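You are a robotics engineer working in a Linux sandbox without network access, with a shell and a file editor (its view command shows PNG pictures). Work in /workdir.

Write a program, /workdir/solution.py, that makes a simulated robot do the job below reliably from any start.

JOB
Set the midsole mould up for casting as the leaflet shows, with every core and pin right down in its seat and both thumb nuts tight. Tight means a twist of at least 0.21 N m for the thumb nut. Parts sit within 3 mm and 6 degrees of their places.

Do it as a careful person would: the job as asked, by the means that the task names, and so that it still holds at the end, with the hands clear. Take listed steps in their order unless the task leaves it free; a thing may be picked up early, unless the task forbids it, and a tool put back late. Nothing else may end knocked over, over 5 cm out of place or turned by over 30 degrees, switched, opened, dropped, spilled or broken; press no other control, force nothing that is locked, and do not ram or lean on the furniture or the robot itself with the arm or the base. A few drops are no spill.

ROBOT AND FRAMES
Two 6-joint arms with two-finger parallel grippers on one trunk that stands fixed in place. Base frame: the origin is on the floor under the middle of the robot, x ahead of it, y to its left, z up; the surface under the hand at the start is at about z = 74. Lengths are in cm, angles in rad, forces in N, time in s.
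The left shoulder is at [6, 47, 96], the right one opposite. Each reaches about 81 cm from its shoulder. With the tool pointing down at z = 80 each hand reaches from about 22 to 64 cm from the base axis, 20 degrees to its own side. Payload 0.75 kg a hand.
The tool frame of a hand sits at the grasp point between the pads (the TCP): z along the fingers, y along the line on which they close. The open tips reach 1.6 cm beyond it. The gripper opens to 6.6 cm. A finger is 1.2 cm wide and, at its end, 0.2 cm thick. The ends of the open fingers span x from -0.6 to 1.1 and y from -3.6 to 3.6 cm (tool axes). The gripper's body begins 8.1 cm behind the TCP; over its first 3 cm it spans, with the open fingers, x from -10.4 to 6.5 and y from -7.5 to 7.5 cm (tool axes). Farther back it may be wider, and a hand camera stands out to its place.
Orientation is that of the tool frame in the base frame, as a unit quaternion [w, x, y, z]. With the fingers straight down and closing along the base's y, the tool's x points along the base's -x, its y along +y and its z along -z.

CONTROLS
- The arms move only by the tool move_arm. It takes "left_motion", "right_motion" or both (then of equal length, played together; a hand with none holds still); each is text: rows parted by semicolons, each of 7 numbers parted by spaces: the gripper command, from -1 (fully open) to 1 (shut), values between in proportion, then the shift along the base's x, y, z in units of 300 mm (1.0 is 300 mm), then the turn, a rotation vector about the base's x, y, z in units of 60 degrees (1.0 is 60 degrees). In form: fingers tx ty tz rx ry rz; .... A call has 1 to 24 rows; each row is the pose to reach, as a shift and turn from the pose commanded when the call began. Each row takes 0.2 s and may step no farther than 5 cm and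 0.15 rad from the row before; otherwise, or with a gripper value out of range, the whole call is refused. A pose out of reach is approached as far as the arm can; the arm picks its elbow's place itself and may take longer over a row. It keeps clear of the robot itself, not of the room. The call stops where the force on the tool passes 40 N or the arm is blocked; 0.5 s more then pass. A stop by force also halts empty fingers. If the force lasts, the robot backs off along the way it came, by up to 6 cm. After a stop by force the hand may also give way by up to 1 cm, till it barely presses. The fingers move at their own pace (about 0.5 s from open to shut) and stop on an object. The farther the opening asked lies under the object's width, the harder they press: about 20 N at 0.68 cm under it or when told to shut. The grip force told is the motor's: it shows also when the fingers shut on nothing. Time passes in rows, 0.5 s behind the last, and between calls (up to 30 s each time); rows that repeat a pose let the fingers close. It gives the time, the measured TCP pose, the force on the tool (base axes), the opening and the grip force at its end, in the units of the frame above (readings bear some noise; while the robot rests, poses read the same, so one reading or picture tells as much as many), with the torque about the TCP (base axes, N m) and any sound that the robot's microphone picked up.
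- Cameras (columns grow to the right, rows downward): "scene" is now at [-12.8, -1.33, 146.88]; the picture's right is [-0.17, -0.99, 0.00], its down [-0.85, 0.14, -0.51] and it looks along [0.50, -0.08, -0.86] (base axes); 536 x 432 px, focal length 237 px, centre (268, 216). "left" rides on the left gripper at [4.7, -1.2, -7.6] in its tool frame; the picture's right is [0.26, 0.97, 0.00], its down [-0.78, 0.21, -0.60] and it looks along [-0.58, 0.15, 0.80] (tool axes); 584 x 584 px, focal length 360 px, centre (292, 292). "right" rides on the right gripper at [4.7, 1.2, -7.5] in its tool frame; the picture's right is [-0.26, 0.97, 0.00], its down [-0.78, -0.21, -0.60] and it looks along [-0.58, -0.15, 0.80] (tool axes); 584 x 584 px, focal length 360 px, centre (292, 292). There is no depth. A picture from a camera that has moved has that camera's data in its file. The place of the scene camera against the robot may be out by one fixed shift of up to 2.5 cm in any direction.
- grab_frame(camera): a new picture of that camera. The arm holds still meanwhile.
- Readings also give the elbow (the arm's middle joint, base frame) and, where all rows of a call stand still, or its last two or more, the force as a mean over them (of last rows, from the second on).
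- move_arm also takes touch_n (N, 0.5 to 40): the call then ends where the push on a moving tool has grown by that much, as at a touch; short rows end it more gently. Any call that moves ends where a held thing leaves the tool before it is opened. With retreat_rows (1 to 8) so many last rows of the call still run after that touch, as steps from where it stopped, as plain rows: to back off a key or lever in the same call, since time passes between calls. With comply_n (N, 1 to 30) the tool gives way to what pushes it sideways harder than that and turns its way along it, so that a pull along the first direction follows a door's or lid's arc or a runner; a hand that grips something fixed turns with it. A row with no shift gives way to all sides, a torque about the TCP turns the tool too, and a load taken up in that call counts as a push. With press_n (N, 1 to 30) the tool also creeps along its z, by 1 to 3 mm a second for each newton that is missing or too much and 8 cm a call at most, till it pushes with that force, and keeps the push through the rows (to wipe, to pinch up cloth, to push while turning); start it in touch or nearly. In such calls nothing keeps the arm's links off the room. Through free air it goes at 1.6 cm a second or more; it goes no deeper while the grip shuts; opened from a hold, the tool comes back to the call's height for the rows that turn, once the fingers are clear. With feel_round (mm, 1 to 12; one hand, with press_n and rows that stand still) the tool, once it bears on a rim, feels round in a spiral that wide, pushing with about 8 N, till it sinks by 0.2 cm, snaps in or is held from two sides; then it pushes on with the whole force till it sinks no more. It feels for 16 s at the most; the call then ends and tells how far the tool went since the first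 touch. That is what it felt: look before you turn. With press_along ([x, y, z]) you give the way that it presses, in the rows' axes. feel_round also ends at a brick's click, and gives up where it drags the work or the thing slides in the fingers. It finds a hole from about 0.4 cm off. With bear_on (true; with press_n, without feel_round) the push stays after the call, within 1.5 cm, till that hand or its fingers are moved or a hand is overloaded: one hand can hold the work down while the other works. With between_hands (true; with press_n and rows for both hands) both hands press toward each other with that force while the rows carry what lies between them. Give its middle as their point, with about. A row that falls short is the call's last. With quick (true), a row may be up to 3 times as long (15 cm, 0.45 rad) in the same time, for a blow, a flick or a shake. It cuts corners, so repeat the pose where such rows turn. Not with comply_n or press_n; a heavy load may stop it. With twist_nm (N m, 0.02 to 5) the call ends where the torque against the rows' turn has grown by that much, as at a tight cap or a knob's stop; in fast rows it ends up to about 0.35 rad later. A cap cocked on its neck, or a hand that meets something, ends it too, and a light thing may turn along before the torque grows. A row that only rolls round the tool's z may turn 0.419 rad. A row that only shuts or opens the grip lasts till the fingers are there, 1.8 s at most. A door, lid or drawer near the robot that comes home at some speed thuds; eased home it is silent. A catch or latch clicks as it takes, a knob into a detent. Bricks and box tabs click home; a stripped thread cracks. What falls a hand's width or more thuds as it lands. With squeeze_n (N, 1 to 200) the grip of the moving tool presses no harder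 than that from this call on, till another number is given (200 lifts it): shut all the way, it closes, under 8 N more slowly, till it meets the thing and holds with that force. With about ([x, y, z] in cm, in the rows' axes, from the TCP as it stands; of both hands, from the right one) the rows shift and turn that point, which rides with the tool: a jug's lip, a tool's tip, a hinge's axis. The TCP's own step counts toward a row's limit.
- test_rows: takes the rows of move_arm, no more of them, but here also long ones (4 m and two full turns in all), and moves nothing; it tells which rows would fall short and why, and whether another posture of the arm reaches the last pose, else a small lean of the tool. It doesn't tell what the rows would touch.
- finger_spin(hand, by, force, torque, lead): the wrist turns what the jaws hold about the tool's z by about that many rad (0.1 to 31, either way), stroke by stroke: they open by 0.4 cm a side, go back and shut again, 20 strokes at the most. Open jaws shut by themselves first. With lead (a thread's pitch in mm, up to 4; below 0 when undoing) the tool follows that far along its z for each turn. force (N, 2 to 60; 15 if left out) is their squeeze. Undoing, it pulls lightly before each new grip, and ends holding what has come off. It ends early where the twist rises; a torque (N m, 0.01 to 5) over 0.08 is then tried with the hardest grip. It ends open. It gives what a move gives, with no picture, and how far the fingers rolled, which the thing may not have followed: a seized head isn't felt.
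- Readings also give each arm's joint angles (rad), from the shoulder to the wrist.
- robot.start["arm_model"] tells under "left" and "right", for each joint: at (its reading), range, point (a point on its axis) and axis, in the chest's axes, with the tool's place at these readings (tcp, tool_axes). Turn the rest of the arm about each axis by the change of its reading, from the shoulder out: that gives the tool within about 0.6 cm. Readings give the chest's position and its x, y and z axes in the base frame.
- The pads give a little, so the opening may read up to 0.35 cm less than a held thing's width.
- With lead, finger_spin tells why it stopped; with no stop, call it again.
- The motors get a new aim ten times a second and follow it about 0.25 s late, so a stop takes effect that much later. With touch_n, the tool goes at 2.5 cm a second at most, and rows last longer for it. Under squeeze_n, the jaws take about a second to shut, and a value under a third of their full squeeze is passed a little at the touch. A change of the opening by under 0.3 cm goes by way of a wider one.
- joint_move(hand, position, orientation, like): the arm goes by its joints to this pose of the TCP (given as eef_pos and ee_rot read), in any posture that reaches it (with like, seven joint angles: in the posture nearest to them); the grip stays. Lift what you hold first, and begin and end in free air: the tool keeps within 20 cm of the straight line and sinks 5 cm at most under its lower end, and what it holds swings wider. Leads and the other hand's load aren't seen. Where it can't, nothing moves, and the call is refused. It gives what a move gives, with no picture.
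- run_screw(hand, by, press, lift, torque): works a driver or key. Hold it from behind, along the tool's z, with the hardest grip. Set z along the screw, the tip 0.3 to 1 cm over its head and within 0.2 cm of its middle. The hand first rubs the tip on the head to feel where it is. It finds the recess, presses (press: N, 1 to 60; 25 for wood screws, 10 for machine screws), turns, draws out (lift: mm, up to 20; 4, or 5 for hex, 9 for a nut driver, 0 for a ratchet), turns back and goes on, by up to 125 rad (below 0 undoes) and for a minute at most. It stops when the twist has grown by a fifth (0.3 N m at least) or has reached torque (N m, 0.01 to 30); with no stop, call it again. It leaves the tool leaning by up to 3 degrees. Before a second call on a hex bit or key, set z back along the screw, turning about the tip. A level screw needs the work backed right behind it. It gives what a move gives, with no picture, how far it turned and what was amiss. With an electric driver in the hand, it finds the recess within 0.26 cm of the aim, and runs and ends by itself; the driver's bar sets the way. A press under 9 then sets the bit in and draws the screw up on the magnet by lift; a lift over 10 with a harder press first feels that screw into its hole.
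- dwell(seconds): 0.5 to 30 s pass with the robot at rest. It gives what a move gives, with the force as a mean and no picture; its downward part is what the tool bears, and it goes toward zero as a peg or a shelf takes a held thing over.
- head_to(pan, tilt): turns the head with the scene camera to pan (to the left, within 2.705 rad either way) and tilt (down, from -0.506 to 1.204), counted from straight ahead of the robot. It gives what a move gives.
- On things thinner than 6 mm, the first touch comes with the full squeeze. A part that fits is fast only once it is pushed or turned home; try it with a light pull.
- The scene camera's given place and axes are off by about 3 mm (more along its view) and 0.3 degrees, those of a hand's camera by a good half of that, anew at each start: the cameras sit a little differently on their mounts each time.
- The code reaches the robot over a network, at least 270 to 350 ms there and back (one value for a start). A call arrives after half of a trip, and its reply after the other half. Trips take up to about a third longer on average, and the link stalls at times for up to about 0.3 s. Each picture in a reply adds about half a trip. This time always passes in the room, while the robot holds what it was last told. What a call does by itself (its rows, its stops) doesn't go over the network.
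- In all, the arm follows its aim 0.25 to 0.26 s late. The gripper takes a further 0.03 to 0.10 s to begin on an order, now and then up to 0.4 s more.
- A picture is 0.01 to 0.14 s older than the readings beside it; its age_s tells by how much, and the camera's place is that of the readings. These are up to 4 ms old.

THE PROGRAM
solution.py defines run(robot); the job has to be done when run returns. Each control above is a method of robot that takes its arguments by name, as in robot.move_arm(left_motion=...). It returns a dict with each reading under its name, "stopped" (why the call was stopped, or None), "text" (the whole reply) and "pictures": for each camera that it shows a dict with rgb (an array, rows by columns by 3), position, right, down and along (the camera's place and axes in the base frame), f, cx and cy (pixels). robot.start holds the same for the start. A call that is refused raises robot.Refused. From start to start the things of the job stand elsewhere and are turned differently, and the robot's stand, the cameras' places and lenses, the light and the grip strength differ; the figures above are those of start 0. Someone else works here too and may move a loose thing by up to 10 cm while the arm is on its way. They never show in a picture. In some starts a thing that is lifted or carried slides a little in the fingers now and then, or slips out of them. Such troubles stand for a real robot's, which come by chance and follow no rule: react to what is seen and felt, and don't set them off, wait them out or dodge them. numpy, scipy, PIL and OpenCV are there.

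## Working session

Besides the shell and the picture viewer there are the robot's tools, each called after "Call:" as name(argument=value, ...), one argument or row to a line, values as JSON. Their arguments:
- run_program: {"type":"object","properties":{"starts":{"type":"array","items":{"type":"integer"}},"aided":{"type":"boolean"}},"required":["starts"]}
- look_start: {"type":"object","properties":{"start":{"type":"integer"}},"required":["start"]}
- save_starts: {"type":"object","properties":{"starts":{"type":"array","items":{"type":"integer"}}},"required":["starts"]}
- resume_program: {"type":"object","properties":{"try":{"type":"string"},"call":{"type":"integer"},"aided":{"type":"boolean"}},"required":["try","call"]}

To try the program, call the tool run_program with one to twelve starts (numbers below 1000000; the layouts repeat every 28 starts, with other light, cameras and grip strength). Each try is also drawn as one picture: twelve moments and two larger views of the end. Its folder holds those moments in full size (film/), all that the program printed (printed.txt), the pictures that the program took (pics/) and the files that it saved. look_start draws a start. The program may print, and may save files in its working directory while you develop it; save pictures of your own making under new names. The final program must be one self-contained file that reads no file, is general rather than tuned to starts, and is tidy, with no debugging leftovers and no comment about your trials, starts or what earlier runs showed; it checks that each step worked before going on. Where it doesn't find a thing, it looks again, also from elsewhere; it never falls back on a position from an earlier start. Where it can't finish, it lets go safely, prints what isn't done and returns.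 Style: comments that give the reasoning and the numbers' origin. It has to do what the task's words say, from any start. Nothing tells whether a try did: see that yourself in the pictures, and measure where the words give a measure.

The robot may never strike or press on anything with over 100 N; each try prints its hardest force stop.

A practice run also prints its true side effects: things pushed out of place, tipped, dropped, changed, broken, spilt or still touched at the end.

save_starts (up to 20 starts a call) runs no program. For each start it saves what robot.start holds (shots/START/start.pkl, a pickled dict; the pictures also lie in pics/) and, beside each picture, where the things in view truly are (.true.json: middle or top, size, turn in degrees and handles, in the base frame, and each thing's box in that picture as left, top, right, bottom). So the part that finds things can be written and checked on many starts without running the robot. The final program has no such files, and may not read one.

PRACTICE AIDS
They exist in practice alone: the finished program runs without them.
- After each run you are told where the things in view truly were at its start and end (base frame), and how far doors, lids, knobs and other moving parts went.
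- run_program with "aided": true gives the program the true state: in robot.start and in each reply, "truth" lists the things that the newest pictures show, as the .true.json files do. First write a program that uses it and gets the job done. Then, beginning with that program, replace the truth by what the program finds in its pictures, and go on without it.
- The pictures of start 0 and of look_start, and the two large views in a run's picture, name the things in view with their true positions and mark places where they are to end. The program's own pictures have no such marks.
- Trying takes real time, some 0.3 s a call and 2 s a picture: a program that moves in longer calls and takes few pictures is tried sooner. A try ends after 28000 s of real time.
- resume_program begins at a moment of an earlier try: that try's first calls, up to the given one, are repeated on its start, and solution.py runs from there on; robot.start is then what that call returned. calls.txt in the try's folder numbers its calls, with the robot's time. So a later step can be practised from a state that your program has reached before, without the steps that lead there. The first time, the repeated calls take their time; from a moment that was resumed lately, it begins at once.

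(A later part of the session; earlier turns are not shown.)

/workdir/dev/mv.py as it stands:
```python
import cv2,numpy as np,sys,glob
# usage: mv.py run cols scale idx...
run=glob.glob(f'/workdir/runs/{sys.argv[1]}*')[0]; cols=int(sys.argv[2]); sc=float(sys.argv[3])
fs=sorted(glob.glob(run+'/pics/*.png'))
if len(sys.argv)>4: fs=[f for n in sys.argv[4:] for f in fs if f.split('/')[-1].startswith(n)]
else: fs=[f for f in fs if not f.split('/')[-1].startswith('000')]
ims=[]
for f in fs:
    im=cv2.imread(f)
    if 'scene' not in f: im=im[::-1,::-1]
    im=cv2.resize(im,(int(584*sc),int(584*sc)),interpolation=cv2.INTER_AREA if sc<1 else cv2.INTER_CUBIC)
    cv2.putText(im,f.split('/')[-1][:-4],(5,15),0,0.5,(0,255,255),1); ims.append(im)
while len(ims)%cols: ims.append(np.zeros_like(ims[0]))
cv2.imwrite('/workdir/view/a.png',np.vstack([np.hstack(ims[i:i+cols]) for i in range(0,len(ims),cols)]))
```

View /workdir/view/a.png

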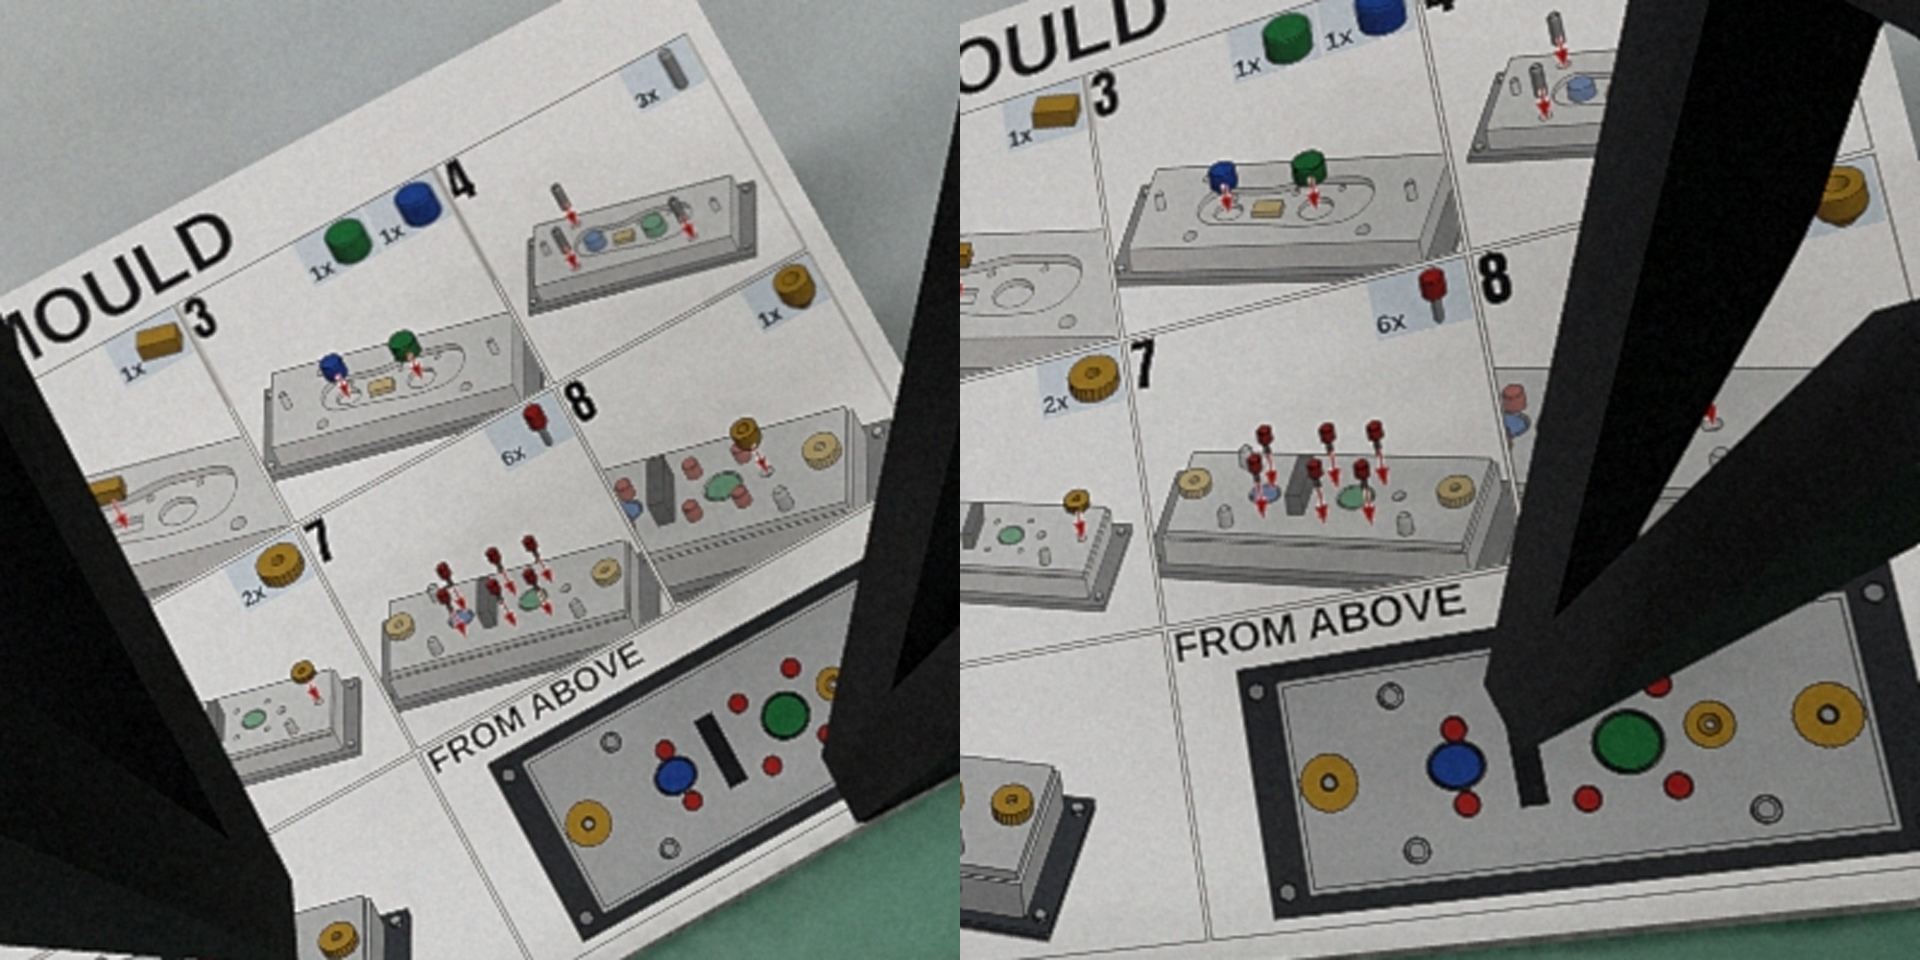

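```bash
cd /workdir; python3 -c "
import cv2,numpy as np
ims=[cv2.imread(f'shots/{s}/pics/000_left.png')[::-1,::-1].copy() for s in [0,1,4,5,7,8,11,12,13,16,19,24]]
ims=[cv2.resize(i,(440,440),interpolation=cv2.INTER_AREA) for i in ims]
cv2.imwrite('view/a.png',np.vstack([np.hstack(ims[i:i+4]) for i in (0,4,8)]))
"
```

```text
(no output)
```

View /workdir/view/a.png

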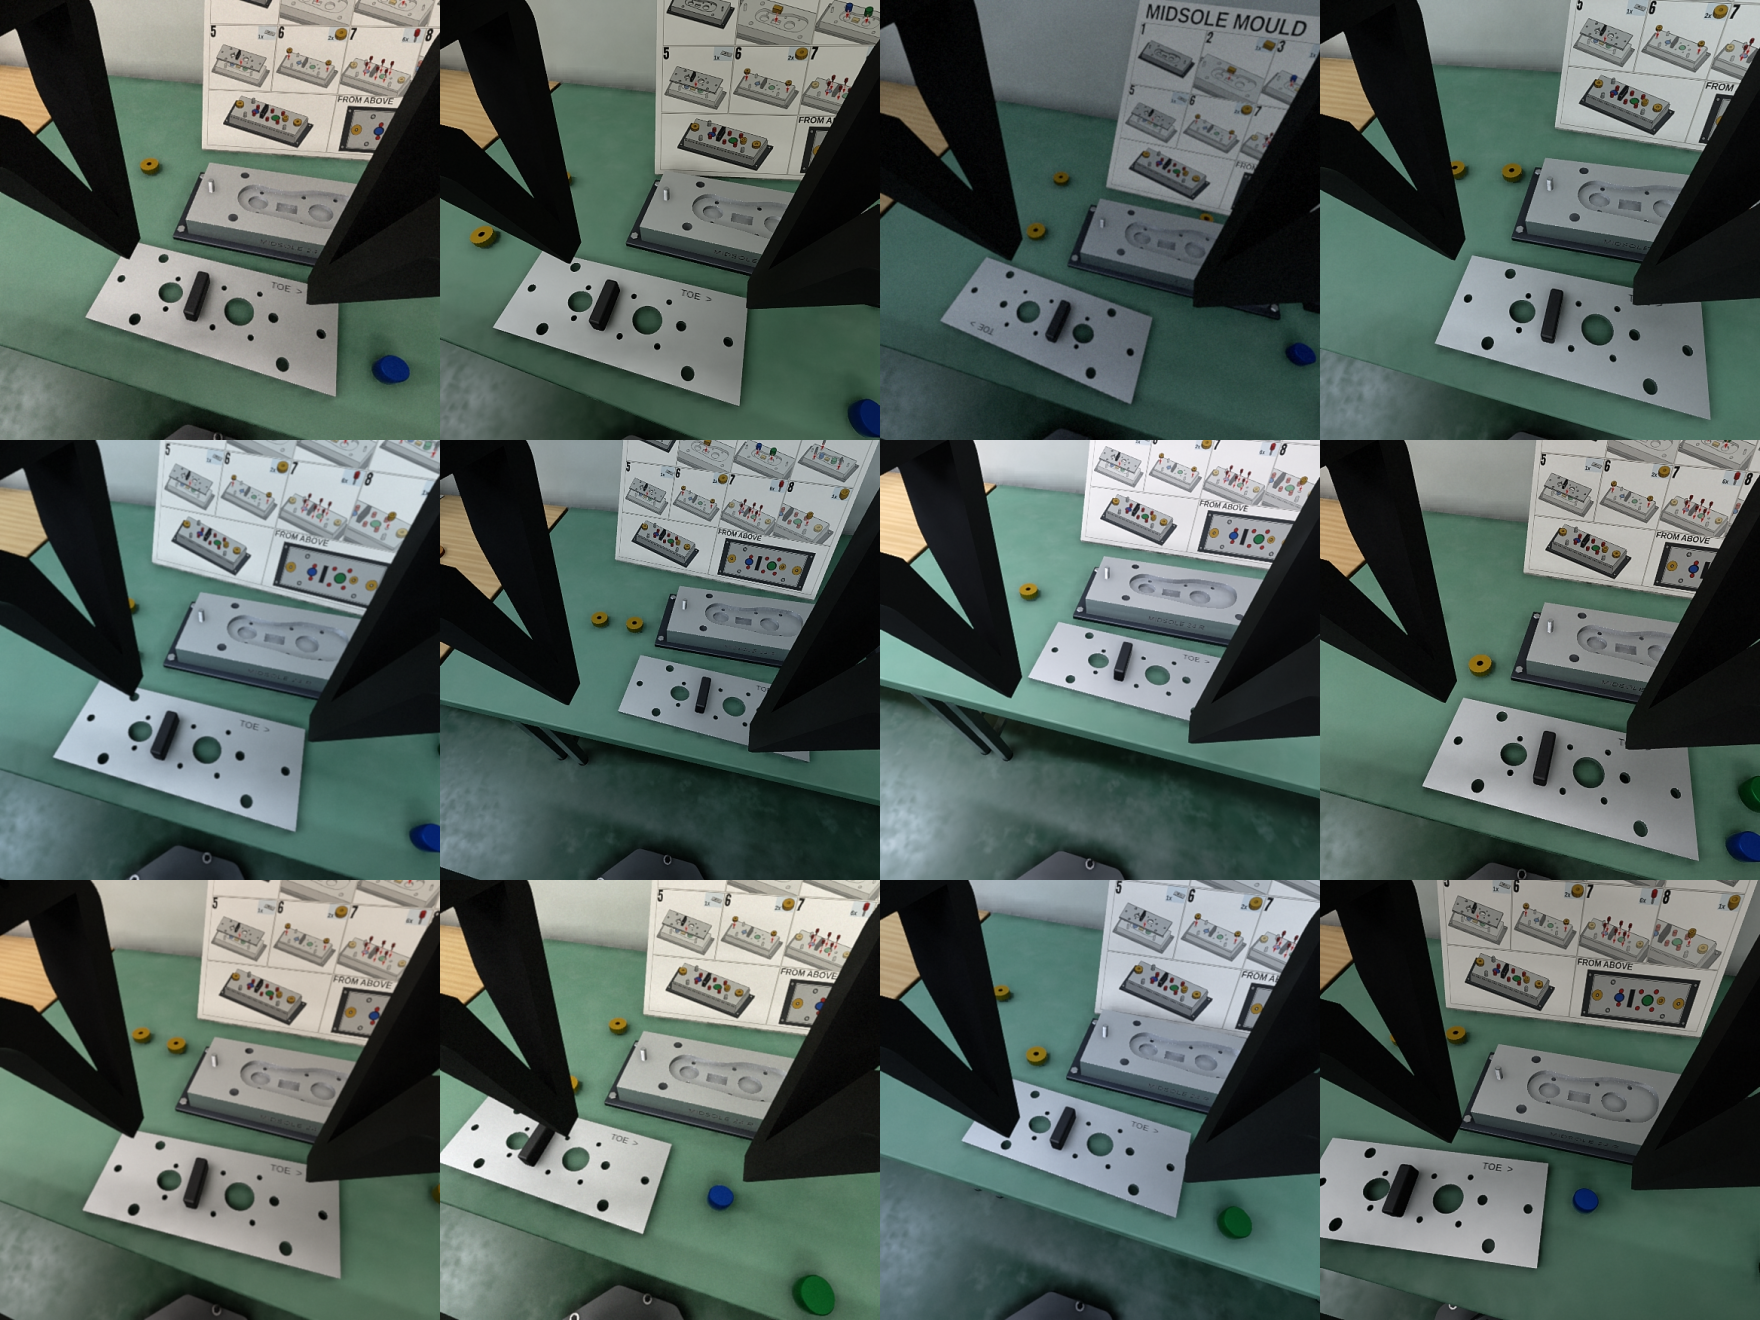

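```bash
cd /workdir; cat > dev/r1.py <<'E'
import cv2,numpy as np
def rect(f,pts,out):
    im=cv2.imread(f)[::-1,::-1].copy()
    S=50
    dst=np.float32([[-13.2,5.2],[-13.2,-5.2],[13.2,-5.2],[13.2,5.2]])
    d=np.float32([[(x+15)*S,(7-y)*S] for x,y in dst])
    H=cv2.getPerspectiveTransform(np.float32(pts),d)
    r=cv2.warpPerspective(im,H,(30*S,14*S),flags=cv2.INTER_CUBIC)
    for x in range(-14,15):
        cv2.line(r,((x+15)*S,0),((x+15)*S,14*S),(0,255,255),1) if x%2==0 else None; cv2.putText(r,str(x),((x+15)*S+2,12),0,0.4,(0,0,255))
    for y in range(-6,7,2):
        cv2.line(r,(0,(7-y)*S),(30*S,(7-y)*S),(0,255,255),1); cv2.putText(r,str(y),(2,(7-y)*S-2),0,0.4,(0,0,255))
    return r
k=584/440
a=rect('shots/7/pics/000_left.png',np.array([[101,241],[53,317],[296,391],[305,289]])*k,0)
b=cv2.resize(cv2.imread('runs/005_start0/pics/029_right.png')[::-1,::-1],None,fx=1500/584/2,fy=1500/584/2,interpolation=cv2.INTER_CUBIC)
c=cv2.resize(cv2.imread('runs/005_start0/pics/018_right.png')[::-1,::-1],None,fx=1500/584/2,fy=1500/584/2,interpolation=cv2.INTER_CUBIC)
cv2.imwrite('view/a.png',np.vstack([a,np.hstack([b,c])]))
E
python3 dev/r1.py
```

```text
(no output)
```

View /workdir/view/a.png

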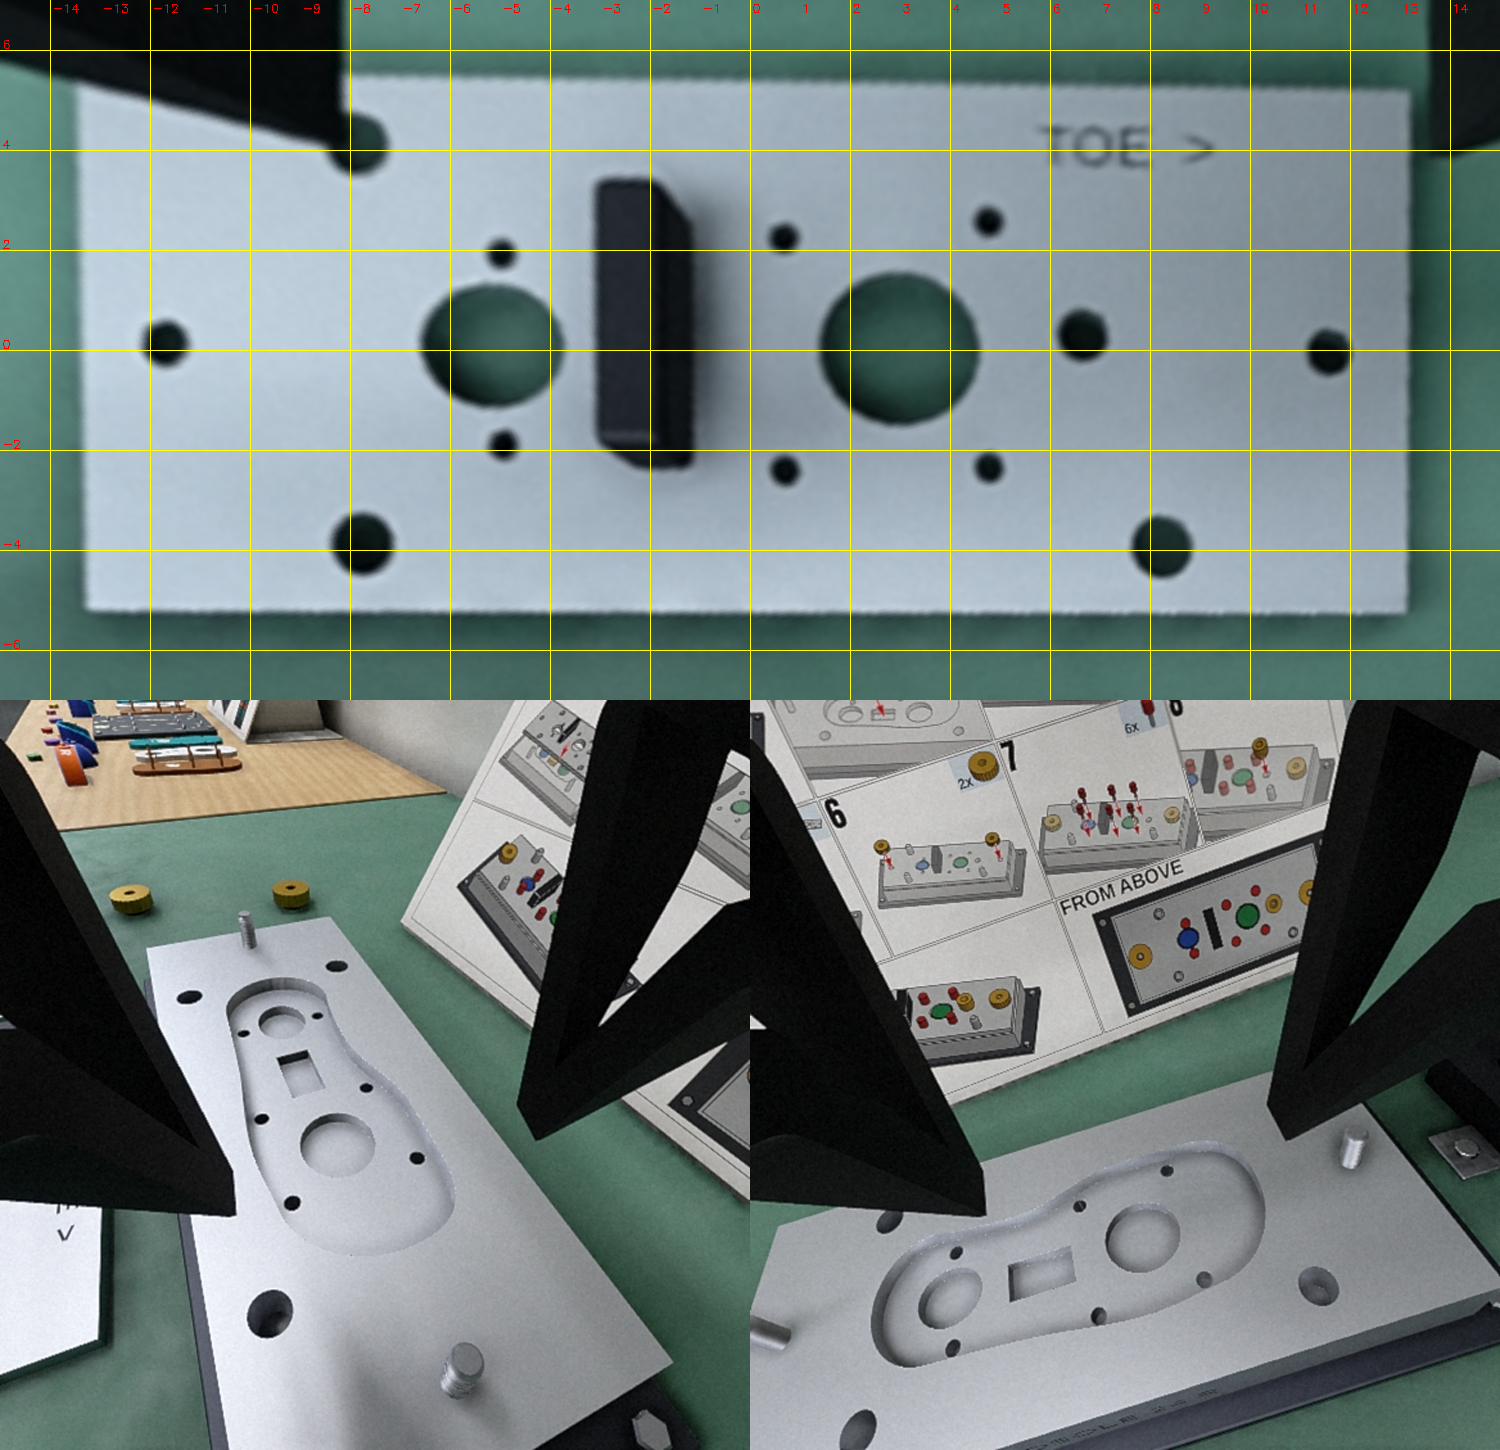

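```bash
cd /workdir
cat > dev/kin.py <<'E'
import numpy as np, cv2, pickle
from scipy.spatial.transform import Rotation as Rot
def rotm(v): return cv2.Rodrigues(np.asarray(v,float))[0]
def rotv(R): return Rot.from_matrix(R).as_rotvec()
def q2R(q): return Rot.from_quat([q[1],q[2],q[3],q[0]]).as_matrix()
DOWN=np.diag([-1.,1,-1])
def rz(a): return rotm([0,0,a])
def ry(a): return rotm([0,a,0])
def rx(a): return rotm([a,0,0])
J=[0,1,3,4,5,6]
class Chain:
    def __init__(s,start,side):
        m=start['arm_model'][side]
        s.at=np.array(m['at'])[J]; s.pt=np.array(m['point'])[J]+start['chest position']
        s.ax=np.array(m['axis'])[J]; s.ax/=np.linalg.norm(s.ax,axis=1)[:,None]
        s.tcp=np.array(m['tcp'])+start['chest position']; s.R=Rot.from_matrix(np.array(m['tool_axes']).T).as_matrix()
        s.range=np.array(m['range'])[J]
    def fk(s,q):
        R=np.eye(3); t=np.zeros(3); P=[];A=[]
        for a,p,d in zip(s.ax,s.pt,q-s.at):
            P.append(R@p+t); A.append(R@a)
            r=rotm(a*d); t=t+R@(p-r@p); R=R@r
        p=R@s.tcp+t; A=np.array(A)
        return p,R@s.R,np.vstack([np.cross(A,p-np.array(P)).T,A.T])
    def ik(s,p,R,q):
        q=np.array(q,float); W=np.array([1,1,1,20,20,20.])
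        for _ in range(60):
            p0,R0,Jm=s.fk(q); e=np.r_[p-p0,rotv(R@R0.T)]*W; Jm=Jm*W[:,None]
            if np.abs(e).max()<1e-4: break
            d=np.linalg.solve(Jm.T@Jm+1e-2*np.eye(6),Jm.T@e); q+=d*min(1,0.3/np.abs(d).max())
        return q,np.abs(e).max()
class Arm:
    def __init__(s,robot,side,log):
        s.r=robot; s.side=side; s.last=robot.start; s.ch=Chain(robot.start,side); s.log=log
        s.p=np.array(robot.start[side+'_eef_pos']); s.R=DOWN.copy(); s.g=-1
    def q(s): return np.array(s.last[s.side+'_joint angles'])[J]
    def go(s,p=None,R=None,g=None,step=4.0,hold=1,tag=None,**kw):
        p=s.p if p is None else np.array(p,float); R=s.R if R is None else R
        if g is not None: s.g=g
        while True:
            d=p-s.p; w=rotv(R@s.R.T)
            n=max(1,int(np.ceil(max(np.linalg.norm(d)/step,np.linalg.norm(w)/0.14))))
            m=min(n,24-hold)
            rows=[[s.g,*(d*k/n/30),*(w*k/n/(np.pi/3))] for k in range(1,m+1)]
            rows+= [rows[-1]]*hold
            out=s.r.move_arm(**{s.side+'_motion':';'.join(' '.join('%.6f'%v for v in r) for r in rows)},**kw)
            s.p=s.p+d*m/n; s.R=rotm(w*m/n)@s.R; s.last=out
            s.log.append(dict(kind='move',side=s.side,p=s.p.copy(),R=s.R.copy(),out=out,tag=tag))
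            if m==n or out['stopped']: return out
    def snap(s,tag=None):
        o=s.r.grab_frame(camera=s.side); s.log.append(dict(kind='pic',side=s.side,out=s.last,pic=o['pictures'][s.side],truth=o.get('truth'),tag=tag)); return o
    def lean(s,p,t,yaw=None):
        sy=47 if s.side=='left' else -47
        az=np.arctan2(p[1]-sy,p[0]-6)
        return rz(az)@ry(-t)@rz(0 if yaw is None else yaw-az)@DOWN
E
cat > dev/e3.py <<'E'
def run(robot):
    log=[dict(kind='start',start=robot.start)]
    L=Arm(robot,'left',log); R=Arm(robot,'right',log)
    L.go([30,25,100])
    for p,t in [([47,-11,85],0.3)]:
        R.go([p[0],p[1],95],R.lean(p,t)); R.go(p)
        q0,_=R.ch.ik(R.p,R.R,R.q())
        for j in range(6):
            amp=[0.04,0.04,0.06,0.1,0.1,0.1][j]
            seq=list(np.arange(1,7)/6)+list(np.arange(5,-7,-1)/6)+list(np.arange(-5,1)/6)
            for k,a in enumerate(seq):
                q=q0.copy(); q[j]+=a*amp
                pp,RR,_=R.ch.fk(q); R.go(pp,RR,tag=('j',j,a*amp))
                if k in (5,11,17,23): R.snap(('j',j,a*amp))
    pickle.dump(log,open('log.pkl','wb'))
E
cat dev/kin.py dev/e3.py > solution.py
```

```text
(no output)
```

Call:
run_program(
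  starts=[0,1],
)

```text
start 0: the program ran to its end; ended at 192 s after 171 calls; force stops 0; side effects: none; picture: runs/006_start0/film.png
truly, at the start (base frame, cm): core pin middle [46.8, -28.4, 76.0], turned -90.0 degrees; core pin middle [46.8, -32.2, 76.0], turned -90.0 degrees; core pin middle [51.2, -32.2, 76.0], turned -90.0 degrees; core pin middle [46.8, -36.0, 76.0], turned -90.0 degrees; core pin middle [51.2, -36.0, 76.0], turned -90.0 degrees; sprue bush middle [40.3, -30.7, 75.1], turned -110.0 degrees; guide pin middle [51.2, -39.8, 77.0], turned -90.0 degrees; guide pin middle [46.8, -43.6, 77.0], turned -90.0 degrees; guide pin middle [51.2, -43.6, 77.0], turned -90.0 degrees; heel core middle [32.1, -17.2, 75.1], turned -75.0 degrees; ball core middle [29.8, -25.6, 75.1], turned 146.0 degrees; arch core middle [33.1, -33.8, 74.6], turned -19.0 degrees; cover plate middle [34.4, 0.7, 75.6], turned -92.0 degrees; thumb nut middle [42.1, 20.4, 74.7], turned 68.0 degrees; thumb nut middle [54.2, 16.9, 74.7], turned 123.0 degrees
truly, at the end (base frame, cm): sprue bush middle [40.3, -30.7, 75.1], turned -110.0 degrees; heel core middle [32.1, -17.2, 75.1], turned -75.0 degrees; ball core middle [29.8, -25.6, 75.1], turned 146.0 degrees; arch core middle [33.1, -33.8, 74.6], turned -19.0 degrees; cover plate middle [34.4, 0.7, 75.6], turned -92.0 degrees; thumb nut middle [42.1, 20.4, 74.7], turned 68.0 degrees; thumb nut middle [54.2, 16.9, 74.7], turned 123.0 degrees; leaflet middle [72.7, -9.8, 87.3], turned -84.0 degrees

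start 1: the program ran to its end; ended at 194 s after 171 calls; force stops 0; side effects: none; picture: runs/006_start1/film.png
truly, at the start (base frame, cm): core pin middle [46.8, -28.4, 76.0], turned -90.0 degrees; core pin middle [51.2, -28.4, 76.0], turned -90.0 degrees; core pin middle [46.8, -32.2, 76.0], turned -90.0 degrees; core pin middle [51.2, -32.2, 76.0], turned -90.0 degrees; core pin middle [46.8, -36.0, 76.0], turned -90.0 degrees; core pin middle [51.2, -36.0, 76.0], turned -90.0 degrees; sprue bush middle [30.2, -37.0, 75.1], turned 133.0 degrees; guide pin middle [51.2, -39.8, 77.0], turned -90.0 degrees; guide pin middle [46.8, -43.6, 77.0], turned -90.0 degrees; guide pin middle [51.2, -43.6, 77.0], turned -90.0 degrees; heel core middle [30.6, -18.5, 75.1], turned 8.0 degrees; ball core middle [39.2, -26.3, 75.1], turned -87.0 degrees; arch core middle [35.6, -35.2, 74.6], turned -161.0 degrees; cover plate middle [33.2, 5.2, 75.6], turned -88.0 degrees; thumb nut middle [37.5, 27.8, 74.7], turned -121.0 degrees; thumb nut middle [50.8, 23.2, 74.7], turned -115.0 degrees
truly, at the end (base frame, cm): sprue bush middle [30.2, -37.0, 75.1], turned 133.0 degrees; heel core middle [30.6, -18.5, 75.1], turned 8.0 degrees; ball core middle [39.2, -26.3, 75.1], turned -87.0 degrees; arch core middle [35.6, -35.2, 74.6], turned -161.0 degrees; cover plate middle [33.2, 5.2, 75.6], turned -88.0 degrees; thumb nut middle [37.5, 27.8, 74.7], turned -121.0 degrees; thumb nut middle [50.8, 23.2, 74.7], turned -115.0 degrees; leaflet middle [70.0, -9.6, 87.3], turned -79.0 degrees
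```

```bash
ls /workdir/runs
```

```text
002_start1
004_start0
005_start0
006_start0
006_start1
```

```bash
cd /workdir; cat > dev/a3.py <<'E'
import sys; sys.path.insert(0,'dev')
from kin import *
np.set_printoptions(precision=1,suppress=True,linewidth=220)
for run in ['006_start0','006_start1']:
    log=pickle.load(open(f'runs/{run}/log.pkl','rb')); ch=Chain(log[0]['start'],'right')
    print(run)
    rows={}
    for e in log[1:]:
        if e['kind']=='move' and e['tag']:
            o=e['out']; qr=np.array(o['right_joint angles'])[J]
            qc,_=ch.ik(e['p'],e['R'],qr); qm,_=ch.ik(np.array(o['right_eef_pos']),q2R(o['right_ee_rot']),qr)
            rows.setdefault(e['tag'][1],[]).append((qc,qr,qm,o['right_ft_force']))
    for j,r in rows.items():
        qc,qr,qm=[np.array([x[i] for x in r]) for i in range(3)]
        print(j,'cmd ',((qc[:,j]-qc[-1,j])*1000).round().astype(int)); print('  lag ',((qr-qc)[:,j]*1000).round().astype(int))
        print('  others lag first/last',(qr-qc)[0]*1000,(qr-qc)[-1]*1000, 'ik-read',np.abs(qm-qr).max(0)*1000)
E
python3 dev/a3.py
```

```text
006_start0
0 cmd  [  7  13  20  27  33  40  33  27  20  13   7   0  -7 -13 -20 -27 -33 -40 -33 -27 -20 -13  -7   0]
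  lag  [ 1 -3 -3 -2 -2 -4  3  5  4  3  3  2  5  3  2  2  1  3 -1 -1 -3 -2  0 -4]
  others lag first/last [ 0.8 -0.4 -1.7 -5.   6.7  7.8] [-3.6  4.6  5.3 -2.  11.7  0.8] ik-read [1.  1.8 2.5 2.3 3.5 3.4]
1 cmd  [  7  13  20  27  33  40  33  27  20  13   7   0  -7 -13 -20 -27 -33 -40 -33 -27 -20 -13  -7   0]
  lag  [-2  0  1 -3 -3 -5  1  8 15 21 28 28 32 32 29 31 31 29 21 14  8  1 -1  2]
  others lag first/last [-3.6 -2.1  3.3 -2.   6.7  2.8] [ 0.4  1.6  1.3  2.  13.7 -2.2] ik-read [1.3 1.6 2.5 3.  3.5 3.7]
2 cmd  [ 10  20  30  40  50  60  50  40  30  20  10   0 -10 -20 -30 -40 -50 -60 -50 -40 -30 -20 -10   0]
  lag  [-2 -8 -2 -4  4 -4  6 16 12  9 12 10  6  9  2 12  8  7 -3 -6  3  2  1 -6]
  others lag first/last [ 0.4  1.6 -1.7  0.   6.7 -2.2] [ 0.4  4.6 -5.7 -3.  13.7  5.8] ik-read [0.7 1.7 3.  3.  3.3 3.3]
3 cmd  [  17   33   50   67   83  100   83   67   50   33   17    0  -17  -33  -50  -67  -83 -100  -83  -67  -50  -33  -17    0]
  lag  [ -8 -10 -13  -6  -8  -9   1  -1  -1   0   2   5   1   5   5   6   1   6  -6  -6  -8  -4  -7  -9]
  others lag first/last [ 0.4  4.6 -1.7 -7.6  9.7  2.8] [ 0.4  6.6  3.3 -9.  15.7  0.8] ik-read [1.  1.9 1.9 3.2 3.6 3.5]
4 cmd  [  17   33   50   67   83  100   83   67   50   33   17    0  -17  -33  -50  -67  -83 -100  -83  -67  -50  -33  -17    0]
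  lag  [14  4 11  6  7 12 14 11 16 11  7 21 14 14 15 17 18 18 10  3  4 10  4 12]
  others lag first/last [ 0.4  6.6  1.3 -3.  14.   0.8] [ 0.4  6.6  3.3  2.  11.7 -4.2] ik-read [1.2 1.3 2.6 3.3 4.3 3.6]
5 cmd  [  17   33   50   67   83  100   83   67   50   33   17    0  -17  -33  -50  -67  -83 -100  -83  -67  -50  -33  -17    0]
  lag  [  0  -7 -11  -5  -6  -6   3   0  -4   5   3   1  -2  -3   6   9   9   5   0   1   0   3  -2  -8]
  others lag first/last [ 0.4  6.6  3.3 -7.  11.7  0.1] [ 0.4  6.6  3.3  0.   9.7 -8.2] ik-read [1.5 1.7 3.3 3.5 3.5 4.9]
006_start1
0 cmd  [  7  13  20  27  33  40  33  27  20  13   7   0  -7 -13 -20 -27 -33 -40 -33 -27 -20 -13  -7   0]
  lag  [-3 -4 -3  0 -2 -2  3  3  1  3  3  0  3  3  1  2  2  3 -1 -5 -3  0 -2  0]
  others lag first/last [-3.4  6.5 -8.6  0.1 15.6 -1.4] [ 0.3  9.5  3.4 -4.9  2.6  3.6] ik-read [1.3 1.2 2.9 3.1 2.5 4.6]
1 cmd  [  7  13  20  27  33  40  33  27  20  13   7   0  -7 -13 -20 -27 -33 -40 -33 -27 -20 -13  -7   0]
  lag  [ 3 -2  3  3 -1  3 10 17 23 28 35 30 36 36 31 33 33 34 28 19 12  6  2 -3]
  others lag first/last [ 0.3  2.8  3.4 -4.9  8.6  3.6] [ 0.3 -2.5  7.4 -2.9 -0.4 -1.4] ik-read [1.3 2.7 3.3 3.3 3.9 3.3]
2 cmd  [ 10  20  30  40  50  60  50  40  30  20  10   0 -10 -20 -30 -40 -50 -60 -50 -40 -30 -20 -10   0]
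  lag  [-2 -3 -4 -4 -5 -4  6  7  3  9  9  8  4  6  5  5  4  2 -4 -7  2  0  3  3]
  others lag first/last [ 0.3  2.5 -1.6 -1.9  6.6 -2.4] [ 0.3  8.5  3.4  0.1  4.6 -1.4] ik-read [1.  2.1 2.7 3.3 2.4 3.3]
3 cmd  [  17   33   50   67   83  100   83   67   50   33   17    0  -17  -33  -50  -67  -83 -100  -83  -67  -50  -33  -17    0]
  lag  [ -7  -9 -10 -15  -6  -9  -1  -1  -1  -2  -3  -3   8   7   8   9   6   7  -3  -1  -2  -7  -7  -7]
  others lag first/last [ 0.3  8.5  3.4 -6.5  9.6  2.6] [ 0.3 11.5  0.4 -6.9 11.6 -1.4] ik-read [1.  1.4 2.5 2.6 2.  4. ]
4 cmd  [  17   33   50   67   83  100   83   67   50   33   17    0  -17  -33  -50  -67  -83 -100  -83  -67  -50  -33  -17    0]
  lag  [ 9 11  7 -1  5  6 12 11  9  2 13 12 12 15 18 13 15 18 11  5 11  3 11  2]
  others lag first/last [ 0.3 11.5  0.4 -2.9  8.9  0.6] [ 0.3 11.5  1.4 -1.9  1.6 -2.4] ik-read [0.7 1.1 2.2 3.3 3.6 3.4]
5 cmd  [  17   33   50   67   83  100   83   67   50   33   17    0  -17  -33  -50  -67  -83 -100  -83  -67  -50  -33  -17    0]
  lag  [-7 -3 -2  0 -3 -6 -3  2  3 -2  3  3  1  1  2 -1 -2  5  0  1  6 -3 -4 -4]
  others lag first/last [ 0.3 11.5  1.4  0.1  8.6 -7.1] [ 0.3 13.5  3.4 -2.9  6.6 -4.4] ik-read [0.9 2.3 2.3 2.  2.5 3.5]
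```

```bash
cd /workdir; cat > dev/a3.py <<'E'
import sys; sys.path.insert(0,'dev')
from kin import *
np.set_printoptions(precision=2,suppress=True,linewidth=220)
for run in ['006_start0']:
    log=pickle.load(open(f'runs/{run}/log.pkl','rb')); ch=Chain(log[0]['start'],'right')
    for e in log[1:]:
        if e['kind']=='move' and e['tag'] and e['tag'][1] in (0,5):
            o=e['out']; qr=np.array(o['right_joint angles'])[J]
            p,R,_=ch.fk(qr)
            print(e['tag'][1],'%.3f'%e['tag'][2],(qr*1000).astype(int),np.array(o['right_eef_pos'])-e['p'],np.array(o['right_eef_pos'])-p,(rotv(q2R(o['right_ee_rot'])@R.T)*1000).round(),o['right_ft_force'])
E
python3 dev/a3.py | head -60
```

```text
0 0.007 [ 728  597 1433   -5  817    7] [-0.01 -0.06  0.1 ] [0.02 0.01 0.06] [-0.  0.  0.] [0.8, 0.4, 2.0]
0 0.013 [ 731  599 1433    0  817    3] [-0.01 -0.12 -0.  ] [-0.04  0.06  0.07] [1. 1. 1.] [0.4, -1.1, 2.7]
0 0.020 [ 738  599 1433    0  817    3] [-0.02 -0.13 -0.03] [-0.05  0.03  0.04] [-0.  0.  2.] [0.0, -0.3, 1.4]
0 0.027 [ 745  599 1433    0  819    3] [ 0.   -0.15 -0.06] [0.02 0.03 0.02] [ 2. -1. -0.] [-2.7, -1.6, 0.9]
0 0.033 [ 752  600 1433    0  819    2] [-0.01 -0.17 -0.08] [0.02 0.01 0.06] [ 2. -0. -0.] [-1.2, -1.4, 0.9]
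0 0.040 [ 757  600 1433    0  819    2] [ 0.02 -0.21 -0.1 ] [-0.01  0.03  0.04] [ 1. -1.  2.] [0.2, 1.1, 0.4]
0 0.033 [ 757  600 1433    0  820   -2] [-0.27  0.02 -0.14] [-0.04  0.01  0.  ] [-1. -0.  2.] [-1.5, -0.5, 0.9]
0 0.027 [ 752  600 1435    0  820   -2] [-0.35  0.07 -0.16] [-0.    0.03  0.05] [1. 1. 0.] [-0.6, -0.7, 1.2]
0 0.020 [ 745  600 1435    0  824   -2] [-0.41 -0.   -0.21] [-0.03  0.02  0.02] [ 1. -0.  0.] [-3.2, -2.3, 0.5]
0 0.013 [ 737  600 1436   -2  822    0] [-0.31 -0.09 -0.23] [0.01 0.   0.02] [-0. -1. -2.] [-1.2, -0.6, 0.3]
0 0.007 [ 730  600 1436   -2  824   -2] [-0.32 -0.12 -0.24] [0.01 0.01 0.02] [ 1. -0.  1.] [-2.3, -2.3, 0.8]
0 0.000 [ 723  600 1436    2  824   -3] [-0.32 -0.14 -0.26] [ 0.04 -0.04  0.  ] [-0. -1.  0.] [-0.7, 0.1, 2.1]
0 -0.007 [ 719  600 1436    0  819   -2] [-0.39  0.06 -0.26] [-0.03  0.01 -0.03] [ 1.  1. -1.] [0.3, 1.4, 1.3]
0 -0.013 [ 710  600 1436    0  824   -2] [-0.37 -0.12 -0.28] [-0.01 -0.02 -0.02] [-0.  2. -1.] [-5.6, -3.9, 1.1]
0 -0.020 [ 703  600 1436    0  819   -2] [-0.27 -0.06 -0.27] [-0.   -0.01 -0.04] [ 2. -1.  1.] [1.0, 0.8, 1.3]
0 -0.027 [ 696  600 1438    0  822   -2] [-0.35 -0.12 -0.31] [0.01 0.02 0.  ] [-0.  0.  2.] [-3.5, -2.4, 0.5]
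0 -0.033 [ 688  600 1438    0  815   -2] [-0.2  -0.12 -0.24] [ 0.   -0.01  0.04] [-1. -1. -0.] [2.1, 2.0, 0.4]
0 -0.040 [ 684  600 1438    0  820   -2] [-0.41 -0.08 -0.3 ] [-0.04 -0.02  0.  ] [-1.  1.  1.] [-2.8, -2.3, 0.3]
0 -0.033 [ 686  600 1438   -3  817    2] [-0.16 -0.24 -0.3 ] [-0.02  0.01 -0.01] [-1.  0.  1.] [1.6, 1.2, 1.1]
0 -0.027 [ 693  600 1438   -3  817    3] [-0.17 -0.23 -0.31] [-0.02  0.01 -0.02] [-1. -1. -0.] [-0.2, 0.9, 1.1]
0 -0.020 [ 698  600 1438   -3  819    3] [-0.14 -0.32 -0.33] [-0.03  0.01 -0.03] [ 0. -0.  1.] [1.6, 0.4, 1.6]
0 -0.013 [ 705  602 1440   -5  820    7] [-0.24 -0.39 -0.43] [-0.05  0.02  0.05] [ 0. -1.  1.] [-1.6, -1.6, -0.1]
0 -0.007 [ 714  602 1440   -7  820    5] [-0.26 -0.31 -0.44] [-0.01  0.04  0.04] [ 1. -0. -0.] [-0.3, -0.2, 1.1]
0 0.000 [ 717  602 1440   -2  822    0] [-0.18 -0.45 -0.46] [0.01 0.01 0.03] [ 1. -1. -1.] [-3.0, -3.8, 0.0]
5 0.017 [ 721  604 1438   -7  822   16] [-0.24 -0.34 -0.52] [ 0.01 -0.01  0.01] [-3. -0.  1.] [-0.3, -0.2, -0.3]
5 0.033 [ 721  604 1438   -3  820   26] [-0.27 -0.28 -0.53] [-0.01 -0.02 -0.01] [-2.  0. -1.] [1.8, 1.8, 1.1]
5 0.050 [ 721  604 1438    0  822   38] [-0.32 -0.25 -0.53] [0. 0. 0.] [-1. -1. -0.] [1.2, 0.8, -0.3]
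5 0.067 [ 721  604 1438    0  820   61] [-0.32 -0.24 -0.53] [-0.03 -0.01 -0.01] [-1.  0.  1.] [-0.3, 0.0, -0.1]
5 0.083 [ 721  604 1438   -2  827   77] [-0.36 -0.32 -0.55] [0.01 0.02 0.01] [ 1.  2. -1.] [-4.7, -3.9, 0.0]
5 0.100 [ 721  604 1436   -2  820   93] [-0.26 -0.22 -0.48] [-0.04 -0.02 -0.02] [-2.  1. -0.] [2.0, 2.1, 1.6]
5 0.083 [ 721  604 1438   -2  819   86] [-0.26 -0.23 -0.49] [-0.    0.    0.02] [-1.  0. -1.] [1.8, 2.1, -0.1]
5 0.067 [ 721  604 1438    0  819   66] [-0.28 -0.21 -0.49] [-0.    0.    0.02] [ 1. -1. -0.] [1.9, 1.6, 0.2]
5 0.050 [ 721  604 1438    2  817   45] [-0.28 -0.18 -0.49] [-0.01 -0.01  0.01] [ 1. -0. -1.] [1.3, 1.5, 0.8]
5 0.033 [ 721  604 1438   -3  822   38] [-0.31 -0.32 -0.56] [-0.02 -0.04 -0.03] [-1.  0. -0.] [-2.0, 0.4, 0.6]
5 0.017 [ 721  604 1438   -2  822   19] [-0.31 -0.3  -0.56] [-0.01 -0.03 -0.03] [-1.  1.  0.] [-0.4, -1.0, 0.5]
5 0.000 [ 721  604 1438   -2  822    0] [-0.32 -0.29 -0.56] [-0.02 -0.02 -0.03] [ 1.  3. -1.] [-0.9, 0.6, 0.9]
5 -0.017 [ 721  604 1438    0  822  -19] [-0.32 -0.27 -0.55] [ 0.   -0.02 -0.02] [0. 1. 0.] [0.4, -1.2, -0.9]
5 -0.033 [ 721  604 1438    0  822  -37] [-0.31 -0.24 -0.54] [ 0.01  0.01 -0.01] [0. 2. 0.] [0.3, -0.9, 1.0]
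5 -0.050 [ 721  604 1438    0  822  -45] [-0.31 -0.23 -0.53] [0.01 0.02 0.  ] [-1.  2.  0.] [-0.5, -1.4, 0.1]
5 -0.067 [ 721  606 1440   -3  813  -58] [-0.23 -0.21 -0.56] [-0.    0.02  0.09] [ 0.  0. -1.] [3.4, 3.2, 0.5]
5 -0.083 [ 721  604 1440   -5  819  -75] [-0.26 -0.31 -0.6 ] [ 0.02  0.   -0.02] [-0. -1.  1.] [-0.4, -0.6, -0.3]
5 -0.100 [ 721  604 1440   -5  819  -96] [-0.27 -0.31 -0.6 ] [ 0.01  0.   -0.02] [-0.  0.  2.] [0.0, 1.8, 0.0]
5 -0.083 [ 721  604 1440   -2  820  -84] [-0.33 -0.31 -0.59] [-0.01 -0.02 -0.01] [-1. -1. -0.] [-0.3, 0.3, -0.3]
5 -0.067 [ 721  604 1440   -3  819  -66] [-0.28 -0.28 -0.57] [0.02 0.01 0.01] [-1. -2.  2.] [-0.5, -1.0, -0.6]
5 -0.050 [ 721  604 1440   -3  822  -51] [-0.33 -0.33 -0.58] [ 0.01 -0.    0.02] [ 0. -1. -1.] [-3.5, -4.1, -0.8]
5 -0.033 [ 721  606 1438   -5  815  -31] [-0.23 -0.23 -0.55] [-0.04  0.    0.05] [-1. -1. -2.] [1.7, 2.4, 0.6]
5 -0.017 [ 721  604 1438   -5  820  -19] [-0.29 -0.3  -0.53] [-0.05 -0.02 -0.01] [-3.  1. -0.] [-3.0, -2.7, -0.3]
5 0.000 [ 721  604 1438    0  820   -9] [-0.34 -0.24 -0.57] [-0.05 -0.01 -0.05] [-0.  2.  2.] [0.4, 1.0, 0.7]
```

```bash
cd /workdir; cat > dev/r2.py <<'E'
import cv2,numpy as np,json
K=np.array([[360.4,0,291.5],[0,360.4,291.5],[0,0,1]])
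def pose(P,uv):
    uv=583-((np.array(uv,float)+0.5)*584/750-0.5)
    ok,r,t=cv2.solvePnP(np.array(P,float),uv,K,None,flags=cv2.SOLVEPNP_SQPNP)
    r,t=cv2.solvePnPRefineLM(np.array(P,float),uv,K,None,r,t)
    print(np.round(cv2.projectPoints(np.array(P,float),r,t,K,None)[0][:,0]-uv,1))
    return cv2.Rodrigues(r)[0],t[:,0]
def rect(f,R,t,z):
    im=cv2.imread(f); S=50
    X,Y=np.meshgrid(np.arange(30*S)/S-15,7-np.arange(14*S)/S)
    C=np.stack([X,Y,X*0+z],-1)@R.T+t
    r=cv2.remap(im,np.float32(C[...,0]/C[...,2]*360.4+291.5),np.float32(C[...,1]/C[...,2]*360.4+291.5),cv2.INTER_CUBIC)
    for x in range(-14,15):
        cv2.line(r,((x+15)*S,0),((x+15)*S,14*S),(0,255,255),1) if x%2==0 else None; cv2.putText(r,str(x),((x+15)*S+2,12),0,0.4,(0,0,255))
    for y in range(-6,7,2):
        cv2.line(r,(0,(7-y)*S),(30*S,(7-y)*S),(0,255,255),1); cv2.putText(r,str(y),(2,(7-y)*S-2),0,0.4,(0,0,255))
    return r
R,t=pose([[-7.7,-3.95,0],[-7.7,3.95,0],[8.3,-3.95,0],[-13.2,-5.2,0],[-13.2,5.2,0],[13.2,5.2,0],[-11.6,0,0]],[[189,297],[336,266],[269,613],[146,248],[330,217],[673,662],[249,246]])
j=json.load(open('runs/005_start0/pics/029_right.json'))
Rc=np.array([j['right'],j['down'],j['along']]).T
print('mould origin',Rc@t+j['position'],(Rc@R).round(3))
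cv2.imwrite('view/a.png',np.vstack([rect('runs/005_start0/pics/029_right.png',R,t,0),rect('runs/005_start0/pics/029_right.png',R,t,-0.9)]))
E
python3 dev/r2.py
```

```text
[[ 1.8  2. ]
 [-2.3  0. ]
 [ 1.  -3.6]
 [-3.3  0.9]
 [ 2.2 -2.2]
 [ 0.2  2.6]
 [-0.8  0.9]]
mould origin [49.01332662 -6.71335594 78.25875279] [[-0.025  0.999 -0.02 ]
 [-0.999 -0.024  0.021]
 [ 0.021  0.021  1.   ]]
```

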